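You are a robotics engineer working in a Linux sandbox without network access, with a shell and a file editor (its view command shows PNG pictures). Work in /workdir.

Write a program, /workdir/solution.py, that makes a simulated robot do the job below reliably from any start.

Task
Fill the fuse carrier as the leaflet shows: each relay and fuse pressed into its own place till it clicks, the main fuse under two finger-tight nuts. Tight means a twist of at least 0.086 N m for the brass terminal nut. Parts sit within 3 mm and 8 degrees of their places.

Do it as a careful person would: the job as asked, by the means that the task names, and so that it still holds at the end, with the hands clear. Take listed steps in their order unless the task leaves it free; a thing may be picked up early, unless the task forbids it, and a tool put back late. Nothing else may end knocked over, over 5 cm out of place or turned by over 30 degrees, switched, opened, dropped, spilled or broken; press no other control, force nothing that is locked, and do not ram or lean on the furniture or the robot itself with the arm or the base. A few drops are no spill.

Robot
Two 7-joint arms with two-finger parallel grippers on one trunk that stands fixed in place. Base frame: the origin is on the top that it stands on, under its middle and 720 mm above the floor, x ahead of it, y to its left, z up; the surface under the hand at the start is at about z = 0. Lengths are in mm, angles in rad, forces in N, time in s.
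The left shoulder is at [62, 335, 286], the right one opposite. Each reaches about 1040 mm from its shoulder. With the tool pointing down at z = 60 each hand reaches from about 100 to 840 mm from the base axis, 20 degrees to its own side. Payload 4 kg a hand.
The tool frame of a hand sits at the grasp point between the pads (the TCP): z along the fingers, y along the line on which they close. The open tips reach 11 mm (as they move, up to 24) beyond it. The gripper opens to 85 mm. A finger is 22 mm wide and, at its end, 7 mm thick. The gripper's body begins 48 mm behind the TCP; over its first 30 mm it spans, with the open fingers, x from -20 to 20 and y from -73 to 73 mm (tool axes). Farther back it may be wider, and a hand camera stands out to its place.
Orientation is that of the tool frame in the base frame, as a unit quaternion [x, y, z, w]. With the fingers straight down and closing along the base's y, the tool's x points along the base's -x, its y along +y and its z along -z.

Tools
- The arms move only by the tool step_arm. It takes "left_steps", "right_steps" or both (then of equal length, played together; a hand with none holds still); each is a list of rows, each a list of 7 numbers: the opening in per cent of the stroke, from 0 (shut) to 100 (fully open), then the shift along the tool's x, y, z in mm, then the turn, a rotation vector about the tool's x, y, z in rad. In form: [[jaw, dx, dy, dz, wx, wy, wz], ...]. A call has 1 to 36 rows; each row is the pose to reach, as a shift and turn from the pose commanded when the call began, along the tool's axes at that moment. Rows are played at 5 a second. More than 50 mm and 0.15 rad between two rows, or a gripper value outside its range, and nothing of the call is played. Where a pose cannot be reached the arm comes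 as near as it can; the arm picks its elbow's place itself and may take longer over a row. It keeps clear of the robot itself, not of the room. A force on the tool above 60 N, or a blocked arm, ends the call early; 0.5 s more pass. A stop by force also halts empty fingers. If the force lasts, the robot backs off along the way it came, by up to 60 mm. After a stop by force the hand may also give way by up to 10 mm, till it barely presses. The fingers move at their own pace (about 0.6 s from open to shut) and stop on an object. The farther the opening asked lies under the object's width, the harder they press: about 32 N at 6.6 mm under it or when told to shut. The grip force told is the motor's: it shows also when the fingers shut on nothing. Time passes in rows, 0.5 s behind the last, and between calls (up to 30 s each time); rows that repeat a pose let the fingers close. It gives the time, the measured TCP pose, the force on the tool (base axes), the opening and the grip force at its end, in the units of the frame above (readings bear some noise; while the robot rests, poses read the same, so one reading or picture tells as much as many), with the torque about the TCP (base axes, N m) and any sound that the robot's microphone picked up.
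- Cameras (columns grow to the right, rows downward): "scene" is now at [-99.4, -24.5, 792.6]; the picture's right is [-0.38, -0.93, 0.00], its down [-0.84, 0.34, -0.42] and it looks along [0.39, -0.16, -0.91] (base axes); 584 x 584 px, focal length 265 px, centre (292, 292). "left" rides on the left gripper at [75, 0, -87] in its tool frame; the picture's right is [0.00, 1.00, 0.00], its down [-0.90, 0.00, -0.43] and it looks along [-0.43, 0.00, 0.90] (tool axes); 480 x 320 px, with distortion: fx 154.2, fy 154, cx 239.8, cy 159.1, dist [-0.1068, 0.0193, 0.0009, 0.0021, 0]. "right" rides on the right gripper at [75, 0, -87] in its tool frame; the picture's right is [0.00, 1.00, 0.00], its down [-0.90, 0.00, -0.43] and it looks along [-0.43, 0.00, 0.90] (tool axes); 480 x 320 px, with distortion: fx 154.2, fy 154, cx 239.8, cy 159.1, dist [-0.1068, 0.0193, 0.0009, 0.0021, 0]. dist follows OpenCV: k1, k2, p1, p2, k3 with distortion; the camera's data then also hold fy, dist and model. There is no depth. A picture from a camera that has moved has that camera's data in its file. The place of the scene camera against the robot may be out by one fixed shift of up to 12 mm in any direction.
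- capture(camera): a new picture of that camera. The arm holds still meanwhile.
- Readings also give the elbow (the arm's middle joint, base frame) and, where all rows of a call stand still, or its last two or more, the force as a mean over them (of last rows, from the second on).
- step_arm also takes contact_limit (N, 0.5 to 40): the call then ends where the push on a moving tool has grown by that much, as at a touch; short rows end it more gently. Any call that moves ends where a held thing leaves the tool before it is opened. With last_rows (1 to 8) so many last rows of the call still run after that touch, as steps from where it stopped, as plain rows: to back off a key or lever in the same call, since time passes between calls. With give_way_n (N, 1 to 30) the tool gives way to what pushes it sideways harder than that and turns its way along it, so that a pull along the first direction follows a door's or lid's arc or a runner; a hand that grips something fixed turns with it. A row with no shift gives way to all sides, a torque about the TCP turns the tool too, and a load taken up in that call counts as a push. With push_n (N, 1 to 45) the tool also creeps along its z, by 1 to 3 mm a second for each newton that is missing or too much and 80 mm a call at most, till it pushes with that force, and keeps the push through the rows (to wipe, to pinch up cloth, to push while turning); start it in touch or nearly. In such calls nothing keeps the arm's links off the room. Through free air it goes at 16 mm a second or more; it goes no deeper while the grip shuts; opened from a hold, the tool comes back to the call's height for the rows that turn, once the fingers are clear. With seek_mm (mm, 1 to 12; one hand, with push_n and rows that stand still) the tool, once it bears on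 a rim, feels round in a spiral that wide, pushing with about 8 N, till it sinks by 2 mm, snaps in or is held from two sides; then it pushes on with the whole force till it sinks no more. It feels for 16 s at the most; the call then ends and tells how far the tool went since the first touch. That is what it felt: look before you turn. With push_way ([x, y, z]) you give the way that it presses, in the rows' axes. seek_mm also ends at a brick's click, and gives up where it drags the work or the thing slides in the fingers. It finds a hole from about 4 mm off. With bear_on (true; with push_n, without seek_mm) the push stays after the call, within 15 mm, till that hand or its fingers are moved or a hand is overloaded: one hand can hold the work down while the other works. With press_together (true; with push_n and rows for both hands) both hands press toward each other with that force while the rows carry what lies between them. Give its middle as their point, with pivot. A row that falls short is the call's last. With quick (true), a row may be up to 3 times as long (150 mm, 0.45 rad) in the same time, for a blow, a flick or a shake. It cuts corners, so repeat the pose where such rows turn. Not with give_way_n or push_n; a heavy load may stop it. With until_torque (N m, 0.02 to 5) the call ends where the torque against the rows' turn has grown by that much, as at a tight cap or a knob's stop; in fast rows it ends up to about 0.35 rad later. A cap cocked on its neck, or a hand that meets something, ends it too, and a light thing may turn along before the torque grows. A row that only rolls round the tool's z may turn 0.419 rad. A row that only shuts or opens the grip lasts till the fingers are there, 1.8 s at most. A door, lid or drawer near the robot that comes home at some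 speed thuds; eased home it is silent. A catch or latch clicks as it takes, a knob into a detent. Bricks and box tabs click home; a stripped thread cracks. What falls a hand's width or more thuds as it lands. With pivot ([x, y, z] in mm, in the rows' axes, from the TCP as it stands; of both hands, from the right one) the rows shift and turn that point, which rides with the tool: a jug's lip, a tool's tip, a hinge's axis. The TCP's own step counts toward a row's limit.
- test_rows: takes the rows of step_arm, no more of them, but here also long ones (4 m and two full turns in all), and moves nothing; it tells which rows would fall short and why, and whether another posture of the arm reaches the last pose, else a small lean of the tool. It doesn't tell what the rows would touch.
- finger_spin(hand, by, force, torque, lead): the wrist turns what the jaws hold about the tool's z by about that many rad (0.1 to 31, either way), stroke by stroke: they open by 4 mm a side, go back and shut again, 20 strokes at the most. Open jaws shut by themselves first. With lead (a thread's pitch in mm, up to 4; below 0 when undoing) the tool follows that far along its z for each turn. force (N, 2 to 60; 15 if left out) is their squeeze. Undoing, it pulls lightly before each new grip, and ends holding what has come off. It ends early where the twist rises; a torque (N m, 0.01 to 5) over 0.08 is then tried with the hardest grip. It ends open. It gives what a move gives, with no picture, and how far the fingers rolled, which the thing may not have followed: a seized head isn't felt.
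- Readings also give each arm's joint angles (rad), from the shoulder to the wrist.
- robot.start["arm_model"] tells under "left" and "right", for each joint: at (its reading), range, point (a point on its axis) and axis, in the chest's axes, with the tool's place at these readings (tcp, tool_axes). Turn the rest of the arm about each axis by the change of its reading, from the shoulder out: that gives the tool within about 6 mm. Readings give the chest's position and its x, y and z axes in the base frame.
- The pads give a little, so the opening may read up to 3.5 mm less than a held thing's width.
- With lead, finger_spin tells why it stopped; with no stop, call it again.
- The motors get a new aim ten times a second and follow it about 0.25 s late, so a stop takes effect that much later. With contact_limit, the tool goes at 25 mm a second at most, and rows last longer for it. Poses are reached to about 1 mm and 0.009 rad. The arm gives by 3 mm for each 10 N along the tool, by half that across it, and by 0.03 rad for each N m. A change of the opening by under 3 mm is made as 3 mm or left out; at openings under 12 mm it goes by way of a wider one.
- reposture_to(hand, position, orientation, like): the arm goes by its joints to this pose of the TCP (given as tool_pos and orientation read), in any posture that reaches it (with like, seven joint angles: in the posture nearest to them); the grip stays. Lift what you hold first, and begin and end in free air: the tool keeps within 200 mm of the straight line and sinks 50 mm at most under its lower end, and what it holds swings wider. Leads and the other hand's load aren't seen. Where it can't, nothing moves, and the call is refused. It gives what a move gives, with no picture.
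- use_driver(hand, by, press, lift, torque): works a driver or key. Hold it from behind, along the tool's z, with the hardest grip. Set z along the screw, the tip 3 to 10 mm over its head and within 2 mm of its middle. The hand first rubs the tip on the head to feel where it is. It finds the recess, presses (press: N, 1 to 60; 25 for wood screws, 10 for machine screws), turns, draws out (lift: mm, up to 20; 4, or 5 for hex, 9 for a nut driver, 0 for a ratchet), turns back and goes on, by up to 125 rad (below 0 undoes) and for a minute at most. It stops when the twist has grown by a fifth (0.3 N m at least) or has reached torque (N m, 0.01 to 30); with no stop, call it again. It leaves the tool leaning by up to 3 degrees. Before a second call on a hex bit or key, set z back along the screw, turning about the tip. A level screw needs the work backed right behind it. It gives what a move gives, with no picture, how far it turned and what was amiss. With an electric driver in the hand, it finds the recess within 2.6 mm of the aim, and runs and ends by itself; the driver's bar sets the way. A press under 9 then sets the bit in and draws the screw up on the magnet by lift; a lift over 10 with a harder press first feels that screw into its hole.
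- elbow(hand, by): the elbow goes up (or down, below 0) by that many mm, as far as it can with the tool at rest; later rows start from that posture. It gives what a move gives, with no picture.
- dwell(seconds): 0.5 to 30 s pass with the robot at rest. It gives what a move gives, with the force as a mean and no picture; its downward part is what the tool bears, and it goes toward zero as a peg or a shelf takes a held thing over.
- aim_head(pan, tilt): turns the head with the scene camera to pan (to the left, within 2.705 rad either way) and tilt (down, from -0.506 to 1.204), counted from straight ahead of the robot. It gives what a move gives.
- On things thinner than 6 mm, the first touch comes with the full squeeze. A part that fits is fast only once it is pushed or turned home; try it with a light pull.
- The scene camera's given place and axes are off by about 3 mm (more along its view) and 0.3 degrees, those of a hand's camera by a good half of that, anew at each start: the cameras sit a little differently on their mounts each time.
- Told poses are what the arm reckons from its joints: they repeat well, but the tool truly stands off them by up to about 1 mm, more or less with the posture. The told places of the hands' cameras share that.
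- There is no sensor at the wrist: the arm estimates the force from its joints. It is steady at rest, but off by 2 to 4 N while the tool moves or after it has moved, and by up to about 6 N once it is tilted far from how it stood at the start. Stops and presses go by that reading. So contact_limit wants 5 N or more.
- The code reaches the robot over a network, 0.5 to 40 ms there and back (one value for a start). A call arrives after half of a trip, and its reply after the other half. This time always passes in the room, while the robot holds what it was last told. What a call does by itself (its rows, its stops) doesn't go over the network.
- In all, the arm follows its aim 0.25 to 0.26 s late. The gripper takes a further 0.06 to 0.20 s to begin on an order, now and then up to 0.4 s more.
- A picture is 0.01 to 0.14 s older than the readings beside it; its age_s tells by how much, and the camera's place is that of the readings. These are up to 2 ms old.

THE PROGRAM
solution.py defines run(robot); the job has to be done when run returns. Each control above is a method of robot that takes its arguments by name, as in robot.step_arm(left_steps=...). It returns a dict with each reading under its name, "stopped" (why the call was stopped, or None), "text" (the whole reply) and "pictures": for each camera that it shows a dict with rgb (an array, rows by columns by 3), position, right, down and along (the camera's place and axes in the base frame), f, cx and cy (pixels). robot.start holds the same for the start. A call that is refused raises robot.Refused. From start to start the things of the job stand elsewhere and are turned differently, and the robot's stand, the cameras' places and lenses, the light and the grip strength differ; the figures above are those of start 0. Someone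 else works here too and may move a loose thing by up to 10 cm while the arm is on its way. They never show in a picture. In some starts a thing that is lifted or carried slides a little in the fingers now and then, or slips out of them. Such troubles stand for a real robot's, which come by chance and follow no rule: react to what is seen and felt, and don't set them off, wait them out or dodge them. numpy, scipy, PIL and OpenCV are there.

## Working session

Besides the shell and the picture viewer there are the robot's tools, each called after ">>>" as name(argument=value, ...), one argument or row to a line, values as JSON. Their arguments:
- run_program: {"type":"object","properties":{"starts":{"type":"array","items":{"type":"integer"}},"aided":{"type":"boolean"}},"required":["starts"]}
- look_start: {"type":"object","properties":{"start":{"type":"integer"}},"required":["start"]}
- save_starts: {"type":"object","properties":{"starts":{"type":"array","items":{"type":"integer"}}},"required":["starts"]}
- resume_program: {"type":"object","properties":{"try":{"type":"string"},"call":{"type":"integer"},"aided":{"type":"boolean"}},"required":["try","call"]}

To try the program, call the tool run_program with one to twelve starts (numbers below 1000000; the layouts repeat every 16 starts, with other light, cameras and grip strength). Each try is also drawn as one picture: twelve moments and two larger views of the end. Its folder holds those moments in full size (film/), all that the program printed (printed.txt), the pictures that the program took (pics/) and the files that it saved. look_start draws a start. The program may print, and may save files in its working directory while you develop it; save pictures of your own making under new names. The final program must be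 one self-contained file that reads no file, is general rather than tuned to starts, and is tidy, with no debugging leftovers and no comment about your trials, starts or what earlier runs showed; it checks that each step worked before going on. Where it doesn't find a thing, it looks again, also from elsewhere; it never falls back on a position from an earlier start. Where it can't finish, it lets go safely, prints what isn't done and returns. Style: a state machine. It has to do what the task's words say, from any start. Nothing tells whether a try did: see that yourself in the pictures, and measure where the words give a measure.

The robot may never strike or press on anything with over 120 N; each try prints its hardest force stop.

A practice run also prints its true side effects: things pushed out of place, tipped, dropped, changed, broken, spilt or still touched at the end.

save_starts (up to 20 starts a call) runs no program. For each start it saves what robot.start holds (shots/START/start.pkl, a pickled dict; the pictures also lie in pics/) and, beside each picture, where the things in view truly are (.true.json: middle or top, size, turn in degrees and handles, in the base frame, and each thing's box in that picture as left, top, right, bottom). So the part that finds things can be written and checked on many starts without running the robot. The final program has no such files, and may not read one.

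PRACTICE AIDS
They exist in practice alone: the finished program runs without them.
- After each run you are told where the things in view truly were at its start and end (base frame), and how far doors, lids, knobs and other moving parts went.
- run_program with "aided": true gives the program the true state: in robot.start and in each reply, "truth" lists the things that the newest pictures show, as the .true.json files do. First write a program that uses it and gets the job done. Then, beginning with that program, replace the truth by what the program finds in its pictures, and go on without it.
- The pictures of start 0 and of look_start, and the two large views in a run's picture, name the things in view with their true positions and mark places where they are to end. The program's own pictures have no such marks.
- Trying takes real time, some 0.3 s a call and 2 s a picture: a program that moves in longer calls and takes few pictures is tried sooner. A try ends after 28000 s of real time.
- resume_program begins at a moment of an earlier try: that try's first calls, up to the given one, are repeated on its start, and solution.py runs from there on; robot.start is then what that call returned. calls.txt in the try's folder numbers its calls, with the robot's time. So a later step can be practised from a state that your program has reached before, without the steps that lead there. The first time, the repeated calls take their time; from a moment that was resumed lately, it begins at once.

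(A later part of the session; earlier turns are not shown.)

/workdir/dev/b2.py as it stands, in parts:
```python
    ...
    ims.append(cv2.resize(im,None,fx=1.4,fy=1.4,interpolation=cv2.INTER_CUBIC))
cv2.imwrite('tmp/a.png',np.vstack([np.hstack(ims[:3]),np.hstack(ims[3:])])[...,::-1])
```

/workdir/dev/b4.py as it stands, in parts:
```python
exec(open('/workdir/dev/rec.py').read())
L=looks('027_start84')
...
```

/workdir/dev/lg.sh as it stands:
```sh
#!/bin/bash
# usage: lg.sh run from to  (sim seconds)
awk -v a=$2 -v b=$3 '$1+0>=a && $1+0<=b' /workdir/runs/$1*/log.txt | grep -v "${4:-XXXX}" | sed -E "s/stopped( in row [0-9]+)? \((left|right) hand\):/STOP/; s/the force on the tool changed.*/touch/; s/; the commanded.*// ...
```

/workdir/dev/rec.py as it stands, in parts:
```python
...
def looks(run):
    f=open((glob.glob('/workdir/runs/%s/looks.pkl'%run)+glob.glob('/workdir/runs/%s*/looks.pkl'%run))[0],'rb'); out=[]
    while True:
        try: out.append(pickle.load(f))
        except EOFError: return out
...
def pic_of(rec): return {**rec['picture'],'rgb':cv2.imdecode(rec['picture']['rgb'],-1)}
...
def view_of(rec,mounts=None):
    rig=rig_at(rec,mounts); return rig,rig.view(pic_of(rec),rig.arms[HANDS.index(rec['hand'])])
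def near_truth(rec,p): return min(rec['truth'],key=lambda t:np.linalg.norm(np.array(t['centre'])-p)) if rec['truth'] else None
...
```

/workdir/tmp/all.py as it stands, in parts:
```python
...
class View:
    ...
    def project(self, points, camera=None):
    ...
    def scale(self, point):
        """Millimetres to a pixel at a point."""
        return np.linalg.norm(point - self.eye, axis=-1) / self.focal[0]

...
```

>>> run_program(
  starts=[0,1,2,3,4,5,6,8,9,10],
  aided=true,
)

```text
start 0: the program ran to its end; ended at 387 s after 220 calls; force stops 0; side effects: fc nut0 is still touched; picture: runs/028_start0/film.png
truly, at the start (base frame, mm): main fuse middle [441.0, -341.0, 7.0], turned 94.0 degrees; brass terminal nut middle [426.0, -29.0, 6.0], turned 173.0 degrees; brass terminal nut middle [441.0, 125.0, 6.0], turned -128.0 degrees; black relay middle [366.0, 37.0, 14.0], turned 63.0 degrees; grey relay middle [218.0, 204.0, 14.0], turned -123.0 degrees; black relay middle [166.0, 69.0, 14.0], turned -154.0 degrees; blue relay middle [362.0, 165.0, 14.0], turned 109.0 degrees; pink cartridge fuse middle [269.0, 61.0, 6.0], turned -125.0 degrees; green cartridge fuse middle [280.0, 138.0, 6.0], turned 177.0 degrees; yellow cartridge fuse middle [96.0, -30.0, 6.0], turned -159.0 degrees; yellow blade fuse middle [372.0, -82.0, 5.0], turned -89.0 degrees; red blade fuse middle [108.0, -83.0, 5.0], turned 40.0 degrees; orange blade fuse middle [353.0, -427.0, 5.0], turned 11.0 degrees; yellow blade fuse middle [131.0, -618.0, 5.0], turned -96.0 degrees; blue blade fuse middle [160.0, -177.0, 5.0], turned -143.0 degrees; green blade fuse middle [426.0, -269.0, 5.0], turned -16.0 degrees
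truly, at the end (base frame, mm): 
t):
  File "solution.py", line 2734, in run
    try: G.job.run()
         ~~~~~~~~~^^
  File "solution.py", line 2189, in run
    state = state()
  File "solution.py", line 2765, in carry
    arm.travel(best); arm.retreat = [best.poses[1]]; arm.let_go(50); self.search.miss(self.thing.middle, 3); log('TUMBLED drop', self.thing.middle)
    ~~~~~~~~~~^^^^^^
  File "solution.py", line 1542, in travel
    crowded = self.clearance(station.postures[:, 0], Bulk(self.other.solids()), LINKS) < 15
                             ^^^^^^^^^^^^^^^^
AttributeError: 'NoneType' object has no attribute 'postures'

start 1: the program ran to its end; ended at 281 s after 135 calls; force stops 0; side effects: none; picture: runs/028_start1/film.png
truly, at the start (base frame, mm): main fuse middle [389.0, -37.0, 7.0], turned 142.0 degrees; brass terminal nut middle [364.0, 96.0, 6.0], turned -164.0 degrees; black relay middle [357.0, 205.0, 14.0], turned 163.0 degrees; grey relay middle [270.0, 307.0, 14.0], turned 4.0 degrees; black relay middle [213.0, 465.0, 14.0], turned -53.0 degrees; blue relay middle [401.0, 312.0, 14.0], turned 78.0 degrees; pink cartridge fuse middle [86.0, 126.0, 6.0], turned 132.0 degrees; green cartridge fuse middle [227.0, 367.0, 6.0], turned -143.0 degrees; yellow cartridge fuse middle [314.0, 363.0, 6.0], turned -177.0 degrees; green blade fuse middle [35.0, -230.0, 5.0], turned 130.0 degrees; yellow blade fuse middle [390.0, 35.0, 5.0], turned 128.0 degrees; red blade fuse middle [139.0, 83.0, 8.0], turned 169.0 degrees; orange blade fuse middle [116.0, -11.0, 5.0], turned -10.0 degrees; yellow blade fuse middle [61.0, -67.0, 5.0], turned -25.0 degrees; blue blade fuse middle [351.0, -226.0, 5.0], turned 31.0 degrees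; green blade fuse middle [172.0, -79.0, 11.0], turned -74.0 degrees
truly, at the end (base frame, mm): main fuse middle [223.0, -30.0, 49.0], turned 90.0 degrees; brass terminal nut middle [351.0, -103.0, 8.0], turned -68.0 degrees; brass terminal nut middle [197.0, -31.0, 63.0], turned 89.0 degrees; black relay middle [357.0, 205.0, 14.0], turned 163.0 degrees; grey relay middle [270.0, 307.0, 14.0], turned 4.0 degrees; black relay middle [213.0, 465.0, 14.0], turned -53.0 degrees; blue relay middle [401.0, 312.0, 14.0], turned 78.0 degrees; pink cartridge fuse middle [86.0, 126.0, 6.0], turned 132.0 degrees; green cartridge fuse middle [227.0, 367.0, 6.0], turned -143.0 degrees; yellow cartridge fuse middle [314.0, 363.0, 6.0], turned -177.0 degrees; green blade fuse middle [35.0, -230.0, 5.0], turned 130.0 degrees; yellow blade fuse middle [390.0, 35.0, 5.0], turned 128.0 degrees; red blade fuse middle [139.0, 83.0, 8.0], turned 169.0 degrees; orange blade fuse middle [116.0, -11.0, 5.0], turned -10.0 degrees; yellow blade fuse middle [61.0, -67.0, 5.0], turned -25.0 degrees; blue blade fuse middle [351.0, -226.0, 5.0], turned 31.0 degrees
Not done: brass nut for (25, -108); black relay for (40, 76); grey relay for (40, 31); black relay for (40, -14); blue relay for (40, -59); pink cartridge fuse for (45, 119); green cartridge fuse for (0, 119); yellow cartridge fuse for (-45, 119); green blade fuse for (-35, 81); yellow blade fuse for (-35, 58); red blade fuse for (-35, 35); orange blade fuse for (-35, 12); yellow blade fuse for (-35, -11); blue blade fuse for (-35, -34); green blade fuse for (-35, -57)

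start 2: the program ran to its end; ended at 564 s after 291 calls; force stops 0; side effects: none; picture: runs/028_start2/film.png
truly, at the start (base frame, mm): main fuse middle [373.0, -285.0, 7.0], turned -52.0 degrees; brass terminal nut middle [180.0, 35.0, 6.0], turned 63.0 degrees; brass terminal nut middle [389.0, 37.0, 6.0], turned -2.0 degrees; black relay middle [221.0, 221.0, 14.0], turned -37.0 degrees; grey relay middle [88.0, 45.0, 14.0], turned 70.0 degrees; black relay middle [233.0, 126.0, 14.0], turned -159.0 degrees; blue relay middle [448.0, -58.0, 14.0], turned -66.0 degrees; pink cartridge fuse middle [38.0, 106.0, 6.0], turned -90.0 degrees; green cartridge fuse middle [146.0, 2.0, 6.0], turned -177.0 degrees; yellow cartridge fuse middle [532.0, 117.0, 6.0], turned -43.0 degrees; green blade fuse middle [171.0, -90.0, 5.0], turned -129.0 degrees; yellow blade fuse middle [453.0, -172.0, 5.0], turned -6.0 degrees; red blade fuse middle [21.0, -181.0, 5.0], turned -66.0 degrees; orange blade fuse middle [372.0, -138.0, 5.0], turned 117.0 degrees; yellow blade fuse middle [135.0, -206.0, 5.0], turned -129.0 degrees; blue blade fuse middle [266.0, -474.0, 5.0], turned -90.0 degrees
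truly, at the end (base frame, mm): main fuse middle [273.0, -182.0, 51.0], turned 90.0 degrees; brass terminal nut middle [180.0, 35.0, 6.0], turned 63.0 degrees; brass terminal nut middle [248.0, -181.0, 56.0], turned 160.0 degrees; black relay middle [221.0, 221.0, 14.0], turned -37.0 degrees; grey relay middle [88.0, 45.0, 14.0], turned 70.0 degrees; black relay middle [233.0, 126.0, 14.0], turned -159.0 degrees; blue relay middle [448.0, -58.0, 14.0], turned -66.0 degrees; pink cartridge fuse middle [38.0, 106.0, 6.0], turned -90.0 degrees; green cartridge fuse middle [146.0, 2.0, 6.0], turned -177.0 degrees; yellow cartridge fuse middle [532.0, 117.0, 6.0], turned -43.0 degrees; green blade fuse middle [171.0, -90.0, 5.0], turned -129.0 degrees; yellow blade fuse middle [453.0, -172.0, 5.0], turned -6.0 degrees; red blade fuse middle [21.0, -181.0, 5.0], turned -66.0 degrees; orange blade fuse middle [372.0, -138.0, 5.0], turned 117.0 degrees; yellow blade fuse middle [135.0, -206.0, 5.0], turned -129.0 degrees; blue blade fuse middle [266.0, -474.0, 5.0], turned -90.0 degrees
red main fuse for (0, -108): the red main fuse has left the fingers
brass nut for (-25, -108): the fingers shut at 23 mm, not at 17
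brass nut for (-25, -108): the fingers shut at 22 mm, not at 17
brass nut for (-25, -108): the fingers shut at 22 mm, not at 17
brass nut for (-25, -108): the fingers shut at 22 mm, not at 17
brass nut for (-25, -108): the fingers shut at 22 mm, not at 17
Not done: brass nut for (25, -108); black relay for (40, 76); grey relay for (40, 31); black relay for (40, -14); blue relay for (40, -59); pink cartridge fuse for (45, 119); green cartridge fuse for (0, 119); yellow cartridge fuse for (-45, 119); green blade fuse for (-35, 81); yellow blade fuse for (-35, 58); red blade fuse for (-35, 35); orange blade fuse for (-35, 12); yellow blade fuse for (-35, -11); blue blade fuse for (-35, -34); green blade fuse for (-35, -57)

start 3: the program ran to its end; ended at 69 s after 31 calls; force stops 0; side effects: fc main is still touched; picture: runs/028_start3/film.png
truly, at the start (base frame, mm): main fuse middle [412.0, 28.0, 7.0], turned -144.0 degrees; brass terminal nut middle [275.0, 323.0, 6.0], turned 141.0 degrees; brass terminal nut middle [199.0, 420.0, 6.0], turned -133.0 degrees; black relay middle [403.0, 227.0, 14.0], turned -138.0 degrees; grey relay middle [465.0, 374.0, 14.0], turned -140.0 degrees; black relay middle [353.0, 428.0, 14.0], turned 123.0 degrees; blue relay middle [466.0, 445.0, 14.0], turned -50.0 degrees; pink cartridge fuse middle [181.0, 317.0, 6.0], turned 69.0 degrees; green cartridge fuse middle [152.0, 377.0, 6.0], turned 36.0 degrees; yellow cartridge fuse middle [170.0, 212.0, 6.0], turned -35.0 degrees; green blade fuse middle [128.0, -30.0, 5.0], turned 168.0 degrees; yellow blade fuse middle [223.0, -278.0, 5.0], turned 104.0 degrees; red blade fuse middle [154.0, 67.0, 5.0], turned -115.0 degrees; orange blade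 fuse middle [393.0, -44.0, 5.0], turned 76.0 degrees; yellow blade fuse middle [91.0, -169.0, 5.0], turned 164.0 degrees; blue blade fuse middle [396.0, -107.0, 5.0], turned 167.0 degrees
truly, at the end (base frame, mm): main fuse middle [411.0, 29.0, 76.0], turned -144.0 degrees; brass terminal nut middle [275.0, 323.0, 6.0], turned 141.0 degrees; brass terminal nut middle [199.0, 420.0, 6.0], turned -133.0 degrees; black relay middle [403.0, 227.0, 14.0], turned -138.0 degrees; grey relay middle [465.0, 374.0, 14.0], turned -140.0 degrees; black relay middle [353.0, 428.0, 14.0], turned 123.0 degrees; blue relay middle [466.0, 445.0, 14.0], turned -50.0 degrees; pink cartridge fuse middle [181.0, 317.0, 6.0], turned 69.0 degrees; green cartridge fuse middle [152.0, 377.0, 6.0], turned 36.0 degrees; yellow cartridge fuse middle [170.0, 212.0, 6.0], turned -35.0 degrees; green blade fuse middle [128.0, -30.0, 5.0], turned 168.0 degrees; yellow blade fuse middle [223.0, -278.0, 5.0], turned 104.0 degrees; red blade fuse middle [154.0, 67.0, 5.0], turned -115.0 degrees; orange blade fuse middle [393.0, -44.0, 5.0], turned 76.0 degrees; yellow blade fuse middle [91.0, -169.0, 5.0], turned 164.0 degrees; blue blade fuse middle [396.0, -107.0, 5.0], turned 167.0 degrees
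t):
  File "solution.py", line 2734, in run
    try: G.job.run()
         ~~~~~~~~~^^
  File "solution.py", line 2189, in run
    state = state()
  File "solution.py", line 2765, in carry
    arm.travel(best); arm.retreat = [best.poses[1]]; arm.let_go(50); self.search.miss(self.thing.middle, 3); log('TUMBLED drop', self.thing.middle)
    ~~~~~~~~~~^^^^^^
  File "solution.py", line 1542, in travel
    crowded = self.clearance(station.postures[:, 0], Bulk(self.other.solids()), LINKS) < 15
                             ^^^^^^^^^^^^^^^^
AttributeError: 'NoneType' object has no attribute 'postures'

start 4: the program ran to its end; ended at 283 s after 140 calls; force stops 0; side effects: none; picture: runs/028_start4/film.png
truly, at the start (base frame, mm): main fuse middle [36.0, -626.0, 7.0], turned -54.0 degrees; brass terminal nut middle [389.0, 41.0, 6.0], turned 98.0 degrees; brass terminal nut middle [392.0, -184.0, 6.0], turned -5.0 degrees; black relay middle [77.0, 49.0, 14.0], turned -142.0 degrees; grey relay middle [304.0, -53.0, 14.0], turned -145.0 degrees; black relay middle [316.0, 66.0, 14.0], turned -89.0 degrees; blue relay middle [204.0, -15.0, 14.0], turned -13.0 degrees; pink cartridge fuse middle [100.0, -157.0, 6.0], turned 176.0 degrees; green cartridge fuse middle [48.0, -248.0, 6.0], turned -56.0 degrees; yellow cartridge fuse middle [386.0, -136.0, 6.0], turned -158.0 degrees; green blade fuse middle [146.0, -651.0, 5.0], turned 92.0 degrees; red blade fuse middle [414.0, -498.0, 5.0], turned -48.0 degrees; orange blade fuse middle [339.0, -686.0, 5.0], turned 111.0 degrees; yellow blade fuse middle [367.0, -430.0, 5.0], turned 24.0 degrees; blue blade fuse middle [156.0, -254.0, 5.0], turned 124.0 degrees; green blade fuse middle [188.0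, -312.0, 8.0], turned 165.0 degrees
truly, at the end (base frame, mm): main fuse middle [273.0, -382.0, 51.0], turned -90.0 degrees; brass terminal nut middle [410.0, -1.0, 6.0], turned -2.0 degrees; brass terminal nut middle [247.0, -381.0, 63.0], turned 90.0 degrees; black relay middle [77.0, 49.0, 14.0], turned -142.0 degrees; grey relay middle [304.0, -53.0, 14.0], turned -145.0 degrees; black relay middle [316.0, 66.0, 14.0], turned -79.0 degrees; blue relay middle [204.0, -15.0, 14.0], turned -13.0 degrees; pink cartridge fuse middle [100.0, -157.0, 6.0], turned 176.0 degrees; green cartridge fuse middle [48.0, -248.0, 6.0], turned -56.0 degrees; yellow cartridge fuse middle [386.0, -136.0, 6.0], turned -158.0 degrees; green blade fuse middle [146.0, -651.0, 5.0], turned 92.0 degrees; yellow blade fuse middle [130.0, -422.0, 5.0], turned -151.0 degrees; red blade fuse middle [414.0, -498.0, 5.0], turned -48.0 degrees; orange blade fuse middle [339.0, -686.0, 5.0], turned 111.0 degrees; yellow blade fuse middle [367.0, -430.0, 5.0], turned 24.0 degrees; blue blade fuse middle [156.0, -254.0, 5.0], turned 124.0 degrees
Not done: brass nut for (25, -108); black relay for (40, 76); grey relay for (40, 31); black relay for (40, -14); blue relay for (40, -59); pink cartridge fuse for (45, 119); green cartridge fuse for (0, 119); yellow cartridge fuse for (-45, 119); green blade fuse for (-35, 81); yellow blade fuse for (-35, 58); red blade fuse for (-35, 35); orange blade fuse for (-35, 12); yellow blade fuse for (-35, -11); blue blade fuse for (-35, -34); green blade fuse for (-35, -57)

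start 5: the program ran to its end; ended at 90 s after 48 calls; force stops 0; side effects: fc main is still touched; picture: runs/028_start5/film.png
truly, at the start (base frame, mm): main fuse middle [385.0, -556.0, 7.0], turned -130.0 degrees; brass terminal nut middle [331.0, 55.0, 6.0], turned 136.0 degrees; brass terminal nut middle [94.0, -126.0, 6.0], turned 11.0 degrees; black relay middle [391.0, 169.0, 14.0], turned 43.0 degrees; grey relay middle [363.0, -155.0, 14.0], turned 107.0 degrees; black relay middle [80.0, 97.0, 14.0], turned 38.0 degrees; blue relay middle [266.0, 87.0, 14.0], turned -79.0 degrees; pink cartridge fuse middle [255.0, -43.0, 6.0], turned -30.0 degrees; green cartridge fuse middle [158.0, -135.0, 6.0], turned -38.0 degrees; yellow cartridge fuse middle [346.0, -8.0, 6.0], turned 162.0 degrees; green blade fuse middle [101.0, -550.0, 5.0], turned 102.0 degrees; yellow blade fuse middle [197.0, -430.0, 9.0], turned -155.0 degrees; red blade fuse middle [422.0, -178.0, 5.0], turned -57.0 degrees; orange blade fuse middle [426.0, -382.0, 5.0], turned -79.0 degrees; yellow blade fuse middle [120.0, -431.0, 5.0], turned -160.0 degrees; blue blade fuse middle [140.0, -613.0, 5.0], turned 48.0 degrees
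truly, at the end (base frame, mm): main fuse middle [386.0, -555.0, 77.0], turned -129.0 degrees; brass terminal nut middle [331.0, 55.0, 6.0], turned 136.0 degrees; brass terminal nut middle [94.0, -126.0, 6.0], turned 11.0 degrees; black relay middle [391.0, 169.0, 14.0], turned 43.0 degrees; grey relay middle [363.0, -155.0, 14.0], turned 107.0 degrees; black relay middle [80.0, 97.0, 14.0], turned 38.0 degrees; blue relay middle [266.0, 87.0, 14.0], turned -79.0 degrees; pink cartridge fuse middle [255.0, -43.0, 6.0], turned -30.0 degrees; green cartridge fuse middle [158.0, -135.0, 6.0], turned -38.0 degrees; yellow cartridge fuse middle [346.0, -8.0, 6.0], turned 162.0 degrees; red blade fuse middle [422.0, -178.0, 5.0], turned -57.0 degrees; orange blade fuse middle [426.0, -382.0, 5.0], turned -79.0 degrees; blue blade fuse middle [140.0, -613.0, 5.0], turned 48.0 degrees; green blade fuse middle [442.0, -485.0, 5.0], turned 126.0 degrees; leaflet middle [605.0, -283.0, 133.0], turned -84.0 degrees
t):
  File "solution.py", line 2734, in run
    try: G.job.run()
         ~~~~~~~~~^^
  File "solution.py", line 2189, in run
    state = state()
  File "solution.py", line 2765, in carry
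    arm.travel(best); arm.retreat = [best.poses[1]]; arm.let_go(50); self.search.miss(self.thing.middle, 3); log('TUMBLED drop', self.thing.middle)
    ~~~~~~~~~~^^^^^^
  File "solution.py", line 1542, in travel
    crowded = self.clearance(station.postures[:, 0], Bulk(self.other.solids()), LINKS) < 15
                             ^^^^^^^^^^^^^^^^
AttributeError: 'NoneType' object has no attribute 'postures'

start 6: the program ran to its end; ended at 255 s after 127 calls; force stops 0; side effects: none; picture: runs/028_start6/film.png
truly, at the start (base frame, mm): main fuse middle [418.0, -213.0, 7.0], turned 174.0 degrees; brass terminal nut middle [317.0, 316.0, 6.0], turned -163.0 degrees; black relay middle [200.0, 198.0, 14.0], turned 97.0 degrees; grey relay middle [457.0, 7.0, 14.0], turned -140.0 degrees; black relay middle [133.0, 10.0, 14.0], turned 170.0 degrees; blue relay middle [292.0, 253.0, 14.0], turned 72.0 degrees; pink cartridge fuse middle [350.0, 178.0, 6.0], turned -131.0 degrees; green cartridge fuse middle [153.0, 57.0, 6.0], turned -87.0 degrees; yellow cartridge fuse middle [185.0, -90.0, 6.0], turned -171.0 degrees; green blade fuse middle [433.0, -338.0, 5.0], turned 168.0 degrees; yellow blade fuse middle [414.0, -423.0, 5.0], turned 2.0 degrees; red blade fuse middle [367.0, -155.0, 5.0], turned -113.0 degrees; orange blade fuse middle [270.0, -238.0, 6.0], turned -90.0 degrees; yellow blade fuse middle [351.0, -227.0, 10.0], turned -37.0 degrees; blue blade fuse middle [13.0, -219.0, 5.0], turned -148.0 degrees; green blade fuse middle [137.0, -97.0, 5.0], turned -103.0 degrees
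truly, at the end (base frame, mm): main fuse middle [274.0, -181.0, 51.0], turned 90.0 degrees; brass terminal nut middle [247.0, -181.0, 63.0], turned 50.0 degrees; brass terminal nut middle [319.0, 324.0, 6.0], turned -178.0 degrees; black relay middle [200.0, 198.0, 14.0], turned 97.0 degrees; grey relay middle [457.0, 7.0, 14.0], turned -140.0 degrees; black relay middle [133.0, 10.0, 14.0], turned 170.0 degrees; blue relay middle [292.0, 253.0, 14.0], turned 72.0 degrees; pink cartridge fuse middle [350.0, 178.0, 6.0], turned -131.0 degrees; green cartridge fuse middle [153.0, 57.0, 6.0], turned -87.0 degrees; yellow cartridge fuse middle [185.0, -90.0, 6.0], turned -171.0 degrees; green blade fuse middle [433.0, -338.0, 5.0], turned 168.0 degrees; yellow blade fuse middle [414.0, -423.0, 5.0], turned 2.0 degrees; red blade fuse middle [367.0, -155.0, 5.0], turned -113.0 degrees; orange blade fuse middle [270.0, -238.0, 6.0], turned -90.0 degrees; yellow blade fuse middle [351.0, -227.0, 10.0], turned -37.0 degrees; blue blade fuse middle [13.0, -219.0, 5.0], turned -148.0 degrees
brass nut for (-25, -108): the brass nut has left the fingers
Not done: brass nut for (25, -108); black relay for (40, 76); grey relay for (40, 31); black relay for (40, -14); blue relay for (40, -59); pink cartridge fuse for (45, 119); green cartridge fuse for (0, 119); yellow cartridge fuse for (-45, 119); green blade fuse for (-35, 81); yellow blade fuse for (-35, 58); red blade fuse for (-35, 35); orange blade fuse for (-35, 12); yellow blade fuse for (-35, -11); blue blade fuse for (-35, -34); green blade fuse for (-35, -57)

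start 8: the program ran to its end; ended at 77 s after 32 calls; force stops 0; side effects: fc main is still touched; picture: runs/028_start8/film.png
truly, at the start (base frame, mm): main fuse middle [96.0, -75.0, 7.0], turned 161.0 degrees; brass terminal nut middle [272.0, 345.0, 6.0], turned -41.0 degrees; brass terminal nut middle [369.0, 306.0, 6.0], turned 115.0 degrees; black relay middle [73.0, 118.0, 14.0], turned 115.0 degrees; grey relay middle [432.0, 137.0, 14.0], turned 52.0 degrees; black relay middle [446.0, 334.0, 14.0], turned 129.0 degrees; blue relay middle [319.0, 352.0, 14.0], turned 107.0 degrees; pink cartridge fuse middle [424.0, 61.0, 6.0], turned -70.0 degrees; green cartridge fuse middle [161.0, 155.0, 6.0], turned -24.0 degrees; yellow cartridge fuse middle [134.0, 93.0, 6.0], turned -102.0 degrees; green blade fuse middle [430.0, -25.0, 5.0], turned -80.0 degrees; yellow blade fuse middle [154.0, -275.0, 5.0], turned 47.0 degrees; red blade fuse middle [272.0, -394.0, 5.0], turned -118.0 degrees; orange blade fuse middle [450.0, -217.0, 5.0], turned -164.0 degrees; yellow blade fuse middle [278.0, -188.0, 23.0], turned 90.0 degrees; blue blade fuse middle [365.0, -7.0, 5.0], turned -96.0 degrees
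truly, at the end (base frame, mm): main fuse middle [96.0, -75.0, 77.0], turned 161.0 degrees; brass terminal nut middle [369.0, 306.0, 6.0], turned 115.0 degrees; black relay middle [73.0, 118.0, 14.0], turned 115.0 degrees; grey relay middle [432.0, 137.0, 14.0], turned 52.0 degrees; black relay middle [446.0, 334.0, 14.0], turned 129.0 degrees; blue relay middle [319.0, 352.0, 14.0], turned 107.0 degrees; pink cartridge fuse middle [424.0, 61.0, 6.0], turned -70.0 degrees; green cartridge fuse middle [161.0, 155.0, 6.0], turned -24.0 degrees; yellow cartridge fuse middle [134.0, 93.0, 6.0], turned -102.0 degrees; green blade fuse middle [430.0, -25.0, 5.0], turned -80.0 degrees; yellow blade fuse middle [154.0, -275.0, 5.0], turned 47.0 degrees; red blade fuse middle [272.0, -394.0, 5.0], turned -118.0 degrees; orange blade fuse middle [450.0, -217.0, 5.0], turned -164.0 degrees; yellow blade fuse middle [278.0, -188.0, 23.0], turned 90.0 degrees; blue blade fuse middle [365.0, -7.0, 5.0], turned -96.0 degrees; green blade fuse middle [368.0, -163.0, 5.0], turned 93.0 degrees
t):
  File "solution.py", line 2734, in run
    try: G.job.run()
         ~~~~~~~~~^^
  File "solution.py", line 2189, in run
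    state = state()
  File "solution.py", line 2765, in carry
    arm.travel(best); arm.retreat = [best.poses[1]]; arm.let_go(50); self.search.miss(self.thing.middle, 3); log('TUMBLED drop', self.thing.middle)
    ~~~~~~~~~~^^^^^^
  File "solution.py", line 1542, in travel
    crowded = self.clearance(station.postures[:, 0], Bulk(self.other.solids()), LINKS) < 15
                             ^^^^^^^^^^^^^^^^
AttributeError: 'NoneType' object has no attribute 'postures'

start 9: the program ran to its end; ended at 218 s after 113 calls; force stops 0; side effects: none; picture: runs/028_start9/film.png
truly, at the start (base frame, mm): main fuse middle [413.0, -346.0, 7.0], turned -53.0 degrees; brass terminal nut middle [284.0, 332.0, 6.0], turned 22.0 degrees; black relay middle [420.0, 94.0, 14.0], turned 21.0 degrees; grey relay middle [415.0, 304.0, 14.0], turned -139.0 degrees; black relay middle [289.0, 227.0, 14.0], turned -44.0 degrees; blue relay middle [433.0, -53.0, 14.0], turned 84.0 degrees; pink cartridge fuse middle [183.0, 328.0, 6.0], turned 171.0 degrees; green cartridge fuse middle [358.0, 260.0, 6.0], turned 89.0 degrees; yellow cartridge fuse middle [177.0, 207.0, 6.0], turned -9.0 degrees; green blade fuse middle [182.0, -315.0, 5.0], turned 171.0 degrees; yellow blade fuse middle [429.0, -246.0, 5.0], turned -172.0 degrees; red blade fuse middle [148.0, 44.0, 5.0], turned -80.0 degrees; orange blade fuse middle [157.0, -220.0, 5.0], turned -15.0 degrees; yellow blade fuse middle [426.0, -116.0, 5.0], turned 82.0 degrees; blue blade fuse middle [95.0, -50.0, 5.0], turned -23.0 degrees; green blade fuse middle [367.0, -219.0, 5.0], turned 81.0 degrees
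truly, at the end (base frame, mm): main fuse middle [272.0, -131.0, 49.0], turned -90.0 degrees; brass terminal nut middle [247.0, -131.0, 63.0], turned 90.0 degrees; brass terminal nut middle [284.0, 332.0, 6.0], turned 22.0 degrees; black relay middle [420.0, 94.0, 14.0], turned 21.0 degrees; grey relay middle [415.0, 304.0, 14.0], turned -139.0 degrees; black relay middle [289.0, 227.0, 14.0], turned -44.0 degrees; blue relay middle [433.0, -53.0, 14.0], turned 84.0 degrees; pink cartridge fuse middle [183.0, 328.0, 6.0], turned 171.0 degrees; green cartridge fuse middle [358.0, 260.0, 6.0], turned 89.0 degrees; yellow cartridge fuse middle [177.0, 207.0, 6.0], turned -9.0 degrees; green blade fuse middle [182.0, -315.0, 5.0], turned 171.0 degrees; yellow blade fuse middle [429.0, -246.0, 5.0], turned -172.0 degrees; red blade fuse middle [148.0, 44.0, 5.0], turned -80.0 degrees; orange blade fuse middle [157.0, -220.0, 5.0], turned -15.0 degrees; yellow blade fuse middle [426.0, -116.0, 5.0], turned 82.0 degrees; blue blade fuse middle [95.0, -50.0, 5.0], turned -23.0 degrees
brass nut for (-25, -108): the right arm finds no free way
Not done: brass nut for (25, -108); black relay for (40, 76); grey relay for (40, 31); black relay for (40, -14); blue relay for (40, -59); pink cartridge fuse for (45, 119); green cartridge fuse for (0, 119); yellow cartridge fuse for (-45, 119); green blade fuse for (-35, 81); yellow blade fuse for (-35, 58); red blade fuse for (-35, 35); orange blade fuse for (-35, 12); yellow blade fuse for (-35, -11); blue blade fuse for (-35, -34); green blade fuse for (-35, -57)

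start 10: the program ran to its end; ended at 108 s after 56 calls; force stops 0; side effects: fc main is still touched; picture: runs/028_start10/film.png
truly, at the start (base frame, mm): main fuse middle [6.0, -96.0, 7.0], turned 147.0 degrees; brass terminal nut middle [153.0, 266.0, 6.0], turned 54.0 degrees; brass terminal nut middle [331.0, 464.0, 6.0], turned 36.0 degrees; black relay middle [198.0, 409.0, 14.0], turned -98.0 degrees; grey relay middle [94.0, 195.0, 14.0], turned 115.0 degrees; black relay middle [345.0, 345.0, 14.0], turned 93.0 degrees; blue relay middle [257.0, 345.0, 14.0], turned 58.0 degrees; pink cartridge fuse middle [299.0, 587.0, 6.0], turned 56.0 degrees; green cartridge fuse middle [456.0, 214.0, 6.0], turned 93.0 degrees; yellow cartridge fuse middle [373.0, 394.0, 6.0], turned -4.0 degrees; green blade fuse middle [93.0, 112.0, 5.0], turned -16.0 degrees; yellow blade fuse middle [446.0, 130.0, 5.0], turned -5.0 degrees; red blade fuse middle [373.0, -137.0, 5.0], turned -92.0 degrees; orange blade fuse middle [376.0, -77.0, 5.0], turned -42.0 degrees; yellow blade fuse middle [405.0, -197.0, 5.0], turned -148.0 degrees; blue blade fuse middle [80.0, -227.0, 5.0], turned -72.0 degrees
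truly, at the end (base frame, mm): main fuse middle [5.0, -96.0, 77.0], turned 147.0 degrees; brass terminal nut middle [153.0, 266.0, 6.0], turned 54.0 degrees; brass terminal nut middle [331.0, 464.0, 6.0], turned 36.0 degrees; black relay middle [198.0, 409.0, 14.0], turned -98.0 degrees; grey relay middle [94.0, 195.0, 14.0], turned 115.0 degrees; black relay middle [345.0, 345.0, 14.0], turned 93.0 degrees; blue relay middle [257.0, 345.0, 14.0], turned 58.0 degrees; pink cartridge fuse middle [299.0, 587.0, 6.0], turned 56.0 degrees; green cartridge fuse middle [456.0, 214.0, 6.0], turned 93.0 degrees; yellow cartridge fuse middle [373.0, 394.0, 6.0], turned -4.0 degrees; green blade fuse middle [93.0, 112.0, 5.0], turned -16.0 degrees; yellow blade fuse middle [446.0, 130.0, 5.0], turned -5.0 degrees; red blade fuse middle [373.0, -137.0, 5.0], turned -92.0 degrees; orange blade fuse middle [376.0, -77.0, 5.0], turned -42.0 degrees; yellow blade fuse middle [405.0, -197.0, 5.0], turned -148.0 degrees; blue blade fuse middle [80.0, -227.0, 5.0], turned -72.0 degrees
t):
  File "solution.py", line 2734, in run
    try: G.job.run()
         ~~~~~~~~~^^
  File "solution.py", line 2189, in run
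    state = state()
  File "solution.py", line 2765, in carry
    arm.travel(best); arm.retreat = [best.poses[1]]; arm.let_go(50); self.search.miss(self.thing.middle, 3); log('TUMBLED drop', self.thing.middle)
    ~~~~~~~~~~^^^^^^
  File "solution.py", line 1542, in travel
    crowded = self.clearance(station.postures[:, 0], Bulk(self.other.solids()), LINKS) < 15
                             ^^^^^^^^^^^^^^^^
AttributeError: 'NoneType' object has no attribute 'postures'
```

```bash
cd /workdir; for s in 0 1 2 4 6 9; do echo "== $s"; grep -h "TUMBLED\|TRUTH\|TROUBLE\|examine\|grasp w\|STATE \(park\|done\|hand_over\)" runs/028_start$s/log.txt | sed 's/  */ /g; s/ m[01]\.[0-9]* at//; s/ step.*//; s/ tip.* z \[/ z [/; s/ y \[.*//; s/examine.*-> /ex /' | cut -c1-120 | awk '!(/grasp/ && p==substr($0,7)) {print} {p=substr($0,7)}' | head -34; done | cut -c1-125 | head -150
```

```text
== 0
 55.2 ex red main fuse [ 441.6 -339.9 6.5] z[0.0, 0.0, 1.0] | err [ 0.6 1.1 -0.5] yaw 94.0 tilt 0
 70.1 grasp w 19.0 z [0.0, 0.0, 1.0]
 70.1 STATE hand_over
 105.8 TUMBLED flip [380. 149.5 40.3]
 113.9 ex red blade fuse [107.3 -83.9 4.5] z[0.77, 0.63, 0.0] | err [-0.7 -0.9 -0.5] yaw 40.0 tilt 90
 120.5 ex pink cartridge fuse [269.3 60.9 6. ] z[-0.82, 0.57, 0.0] | err [ 0.3 -0.1 0. ] yaw -125.0 tilt 90
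 129.7 ex red blade fuse [406.2 125.9 14.6] z[-0.59, -0.8, 0.0] | main fuse err [7.2 6.9 4.6] yaw -34.0 tilt 90 WRONG
 204.0 ex red blade fuse [108.3 -83.7 4.5] z[0.77, 0.63, 0.0] | err [ 0.3 -0.7 -0.5] yaw 40.0 tilt 90
 210.7 ex pink cartridge fuse [269.8 61. 6. ] z[-0.82, 0.57, 0.0] | err [0.8 0. 0. ] yaw -125.0 tilt 90
 217.5 ex red blade fuse [396.4 113. 14.6] z[0.57, 0.82, 0.0] | main fuse err [-2.6 -6. 4.6] yaw -34.0 tilt 90 WRONG
 282.7 ex red blade fuse [108.3 -84.2 4.5] z[0.77, 0.63, 0.0] | err [ 0.3 -1.2 -0.5] yaw 40.0 tilt 90
 293.7 ex red main fuse [400.9 118.7 9.5] z[0.83, -0.55, 0.0] | err [ 1.9 -0.3 -0.5] yaw -34.0 tilt 90
 324.2 grasp w 13.0 z [0.45, -0.89, 0.0]
 324.2 STATE hand_over
 340.3 grasp w 19.0 z [-0.1, -0.0, -1.0]
 340.3 grasp w 18.8 z [-0.1, -0.0, -1.0]
 365.7 STATE done red main fuse for (0, -108)
 374.4 ex brass nut [426.1 -29.7 5.5] z[0.0, 0.0, 1.0]
 arm.travel(best); arm.retreat = [best.poses[1]]; arm.let_go(50); self.search.miss(self.thing.middle, 3); log('TUMBLED d
== 1
 56.2 ex red main fuse [389.8 -37.3 6.5] z[0.0, 0.0, 1.0] | err [ 0.8 -0.3 -0.5] yaw 142.0 tilt 0
 70.0 grasp w 19.0 z [-0.0, -0.0, 1.0]
 70.0 STATE hand_over
 108.2 TUMBLED flip [380.1 -60.6 6.5]
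 121.7 ex red blade fuse [138.4 82.5 8.2] z[-0.18, -0.98, 0.03]
 137.9 ex red main fuse [379.3 -59.9 6.5] z[0.0, 0.0, 1.0]
 149.7 grasp w 19.0 z [-0.0, -0.0, -1.0]
 149.7 grasp w 18.8 z [-0.0, -0.0, -1.0]
 183.0 STATE done red main fuse for (0, -108)
 192.8 ex brass nut [363.4 96.5 5.5] z[0.0, 0.0, 1.0] | err [-0.6 0.5 -0.5] yaw -164.0 tilt 0
 217.4 TUMBLED drop [390.9 -41.1 73.2]
 231.7 ex brass nut [-10.4 248.3 5.5] z[0.0, 0.0, 1.0] | err [-0.4 -0.7 -0.5] yaw -177.0 tilt 0
 252.3 grasp w 17.0 z [0.25, 0.0, -0.97]
 252.3 grasp w 14.8 z [0.25, 0.0, -0.97]
 274.6 STATE done brass nut for (-25, -108)
== 2
 59.8 ex red main fuse [ 372.1 -284.6 6.5] z[0.0, 0.0, 1.0] | err [-0.9 0.4 -0.5] yaw -52.0 tilt 0
 77.2 grasp w 19.0 z [0.0, 0.0, 1.0]
 77.2 STATE hand_over
 82.8 TROUBLE the red main fuse has left the fingers
 94.2 ex red blade fuse [ 21.5 -180.4 4.5] z[0.41, -0.91, 0.0] | err [ 0.5 0.6 -0.5] yaw -66.0 tilt 90
 103.9 ex orange blade fuse [ 372. -136.8 4.5] z[-0.45, 0.89, 0.0] | err [ 0. 1.2 -0.5] yaw 117.0 tilt 90
 113.0 ex red main fuse [421. 22.4 8. ] z[0.0, -0.05, 1.0] | err [1. 0.4 0. ] yaw 47.0 tilt 174
 113.0 TRUTH FLIP
 128.8 grasp w 19.0 z [0.0, -0.0, 1.0]
 128.8 STATE hand_over
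 176.9 TUMBLED flip [409.5 119.8 11. ]
 187.6 ex red main fuse [412.4 119.5 6.5] z[0.0, 0.0, 1.0] | err [-0.6 0.5 -0.5] yaw 89.0 tilt 0
 199.8 grasp w 19.0 z [-0.0, 0.0, -1.0]
 199.8 grasp w 19.2 z [-0.0, 0.0, -1.0]
 217.3 STATE done red main fuse for (0, -108)
 227.1 ex brass nut [389. 37.5 5.5] z[0.0, 0.0, 1.0] | err [ 0. 0.5 -0.5] yaw -2.0 tilt 0
 247.3 TUMBLED drop [399.4 10.7 73.3]
 256.8 ex yellow blade fuse [ 453.5 -172. 4.5] z[-1.0, 0.1, 0.0] | err [ 0.5 0. -0.5] yaw -6.0 tilt 90
 264.5 ex yellow cartridge fuse [531.7 117.7 6. ] z[-0.67, -0.74, 0.0] | err [-0.3 0.7 0. ] yaw -43.0 tilt 90
 273.0 ex brass nut [447.6 71.1 5.5] z[0.0, 0.0, 1.0] | err [ 0.6 1.1 -0.5] yaw -71.0 tilt 180
 273.0 TRUTH FLIP
 288.5 grasp w 17.0 z [0.0, -0.0, 1.0]
 288.5 STATE hand_over
 320.3 TROUBLE the fingers shut at 23 mm, not at 17
 321.8 grasp w 15.6 z [-0.33, -0.0, 0.94]
 321.8 STATE hand_over
 330.9 grasp w 15.6 z [-0.76, -0.0, 0.65]
 330.9 STATE park
 359.6 ex brass nut [404. 37.1 5.5] z[0.0, 0.0, 1.0] | err [ 0. -0.9 -0.5] yaw 68.0 tilt 180
 359.6 TRUTH FLIP
 370.9 grasp w 17.0 z [0.0, -0.0, 1.0]
 370.9 STATE hand_over
 398.5 TROUBLE the fingers shut at 22 mm, not at 17
 399.8 grasp w 15.6 z [0.0, 0.0, 1.0]
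== 4
 56.2 ex pink cartridge fuse [ 98.9 -157.7 6. ] z[0.08, 1.0, 0.0] | err [-1.1 -0.7 0. ] yaw 176.0 tilt 90
 67.2 ex red blade fuse [ 414.2 -497.5 4.5] z[0.66, -0.75, 0.0] | err [ 0.2 0.5 -0.5] yaw -48.0 tilt 90
 80.9 ex red main fuse [ 36.4 -626.2 6.5] z[0.0, 0.0, 1.0] | err [ 0.4 -0.2 -0.5] yaw -54.0 tilt 0
 117.8 TUMBLED drop [307.7 49.9 74.2]
 135.6 ex red main fuse [266. 61.4 6.5] z[0.0, 0.0, 1.0] | err [-0. 0.4 -0.5] yaw 3.0 tilt 0
 147.5 grasp w 19.0 z [-0.1, -0.0, -0.99]
 147.5 grasp w 19.1 z [-0.1, -0.0, -0.99]
 163.8 STATE done red main fuse for (0, -108)
 173.8 ex brass nut [389.5 41.2 5.5] z[0.0, 0.0, 1.0] | err [ 0.5 0.2 -0.5] yaw 98.0 tilt 0
 188.2 grasp w 17.0 z [0.0, 0.0, 1.0]
 188.2 STATE hand_over
 228.7 TUMBLED flip [409.7 0. 6.8]
 235.7 ex brass nut [ 393.1 -184. 5.5] z[0.0, 0.0, 1.0] | err [ 1.1 0. -0.5] yaw -5.0 tilt 0
 247.6 grasp w 17.0 z [0.0, 0.1, -1.0]
 247.6 grasp w 12.9 z [0.0, 0.1, -1.0]
 274.3 STATE done brass nut for (-25, -108)
== 6
 57.8 ex red main fuse [ 418.7 -214.1 6.5] z[0.0, 0.0, 1.0] | err [ 0.7 -1.1 -0.5] yaw 174.0 tilt 0
 80.6 TUMBLED drop [410.5 100.5 72.8]
 87.1 ex red blade fuse [ 367.2 -156.6 4.7] z[-0.4, -0.92, 0.02] | err [ 0.2 -1.6 -0.3] yaw -113.0 tilt 90
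 98.2 ex pink cartridge fuse [350.3 176.6 6. ] z[-0.75, 0.66, 0.0] | err [ 0.3 -1.4 0. ] yaw -131.0 tilt 90
 109.2 ex red main fuse [408.8 142.4 6.5] z[0.0, 0.0, 1.0] | err [-0.2 -0.6 -0.5] yaw 0.0 tilt 180
 109.2 TRUTH FLIP
 124.9 grasp w 19.0 z [-0.0, 0.0, 1.0]
 124.9 STATE hand_over
 147.4 grasp w 19.0 z [0.0, -0.0, -1.0]
 147.4 grasp w 18.8 z [0.0, -0.0, -1.0]
 180.5 STATE done red main fuse for (0, -108)
 192.4 ex brass nut [317.4 316.3 5.5] z[0.0, 0.0, 1.0] | err [ 0.4 0.3 -0.5] yaw -163.0 tilt 0
 211.6 TROUBLE the brass nut has left the fingers
 220.5 ex brass nut [81.7 13.9 5.5] z[0.0, 0.0, 1.0] | err [ 0.7 -1.1 -0.5] yaw 58.0 tilt 0
 234.0 grasp w 17.0 z [-0.44, -0.0, -0.9]
 234.0 grasp w 14.8 z [-0.44, -0.0, -0.9]
 248.8 STATE done brass nut for (-25, -108)
== 9
 52.5 ex red blade fuse [147.4 43.8 4.5] z[0.16, -0.99, 0.0] | err [-0.6 -0.2 -0.5] yaw -80.0 tilt 90
 66.6 ex red main fuse [ 412.3 -345.3 6.5] z[0.0, 0.0, 1.0] | err [-0.7 0.7 -0.5] yaw -53.0 tilt 0
 80.0 grasp w 19.0 z [0.0, 0.0, 1.0]
 80.0 STATE hand_over
 120.6 TUMBLED flip [ 139.6 -120.4 8.5]
 129.1 ex red main fuse [ 139.9 -120.8 6.5] z[0.0, 0.0, 1.0]
 141.4 grasp w 19.0 z [-0.0, 0.0, -1.0]
 141.4 grasp w 18.7 z [-0.0, 0.0, -1.0]
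 158.9 STATE done red main fuse for (0, -108)
 176.2 ex brass nut [ 97.2 173.4 5.5] z[0.0, 0.0, 1.0] | err [-0.8 0.4 -0.5] yaw 95.0 tilt 0
 188.7 grasp w 12.8 z [-0.0, 0.0, -1.0]
 208.8 STATE done brass nut for (-25, -108)
```

```bash
cd /workdir && W=180 dev/lg.sh 028_start0 96 106 | tail -5; cat > dev/b5.py <<'EOF'
exec(open('/workdir/dev/rec.py').read())
# crops of main/nut in inspect looks, with truth tilt
rows=[]
for run in sys.argv[2:]:
    for rec in looks(run):
        th=rec['thing']
        if rec['state']!='inspect' or not th or not rec['truth']: continue
        t=near_truth(rec,th[2][:3,3])
        if sys.argv[1] not in t['name']: continue
        rig,v=view_of(rec); p=v.project(np.array(t['centre'],float)); R=int((40 if sys.argv[1]=='main' else 16)/v.scale(np.array(t['centre'])))
        im=cv2.getRectSubPix(pic_of(rec)['rgb'],(2*R,2*R),tuple(map(float,p))); im=cv2.resize(im,(130,130),interpolation=cv2.INTER_CUBIC)
        cv2.putText(im,'%d'%t['tilt'],(2,12),0,0.45,(255,255,255)); rows.append(im)
rows=rows[:48]
while len(rows)%12: rows.append(rows[0]*0)
cv2.imwrite('tmp/a.png',np.vstack([np.hstack(rows[i:i+12]) for i in range(0,len(rows),12)])[...,::-1])
EOF
python3 dev/b5.py nut 028_start2 028_start4 028_start6 028_start1 028_start9 028_start0; cp tmp/a.png tmp/b.png; python3 dev/b5.py main 028_start2 028_start6 028_start0 028_start4; python3 -c "
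import cv2,numpy as np
cv2.imwrite('/workdir/tmp/a.png',np.vstack([cv2.imread('/workdir/tmp/b.png'),cv2.imread('/workdir/tmp/a.png')]))"
```

```text
 104.7 #48 s l 3 [380. 149.3 63.3] gap 30.4 F [-1.4 -0.5 1.3] j7 -1.44
 105.8 #49 s l 3 [380.3 150.6 99.6] gap 30.4 F [-0.5 0.3 -1. ] j7 -1.51
 105.8 TUMBLED flip [380. 149.5 40.3]
 105.8 STATE find red main fuse for (0, -108) step 0 cpu 14
 105.8 STATE inspect step 0 cpu 14Traceback (most recent call last):
  File "/workdir/dev/b5.py", line 4, in <module>
    for run in sys.argv[2:]:
               ^^^
NameError: name 'sys' is not defined. Did you forget to import 'sys'?
Traceback (most recent call last):
  File "/workdir/dev/b5.py", line 4, in <module>
    for run in sys.argv[2:]:
               ^^^
NameError: name 'sys' is not defined. Did you forget to import 'sys'?
```

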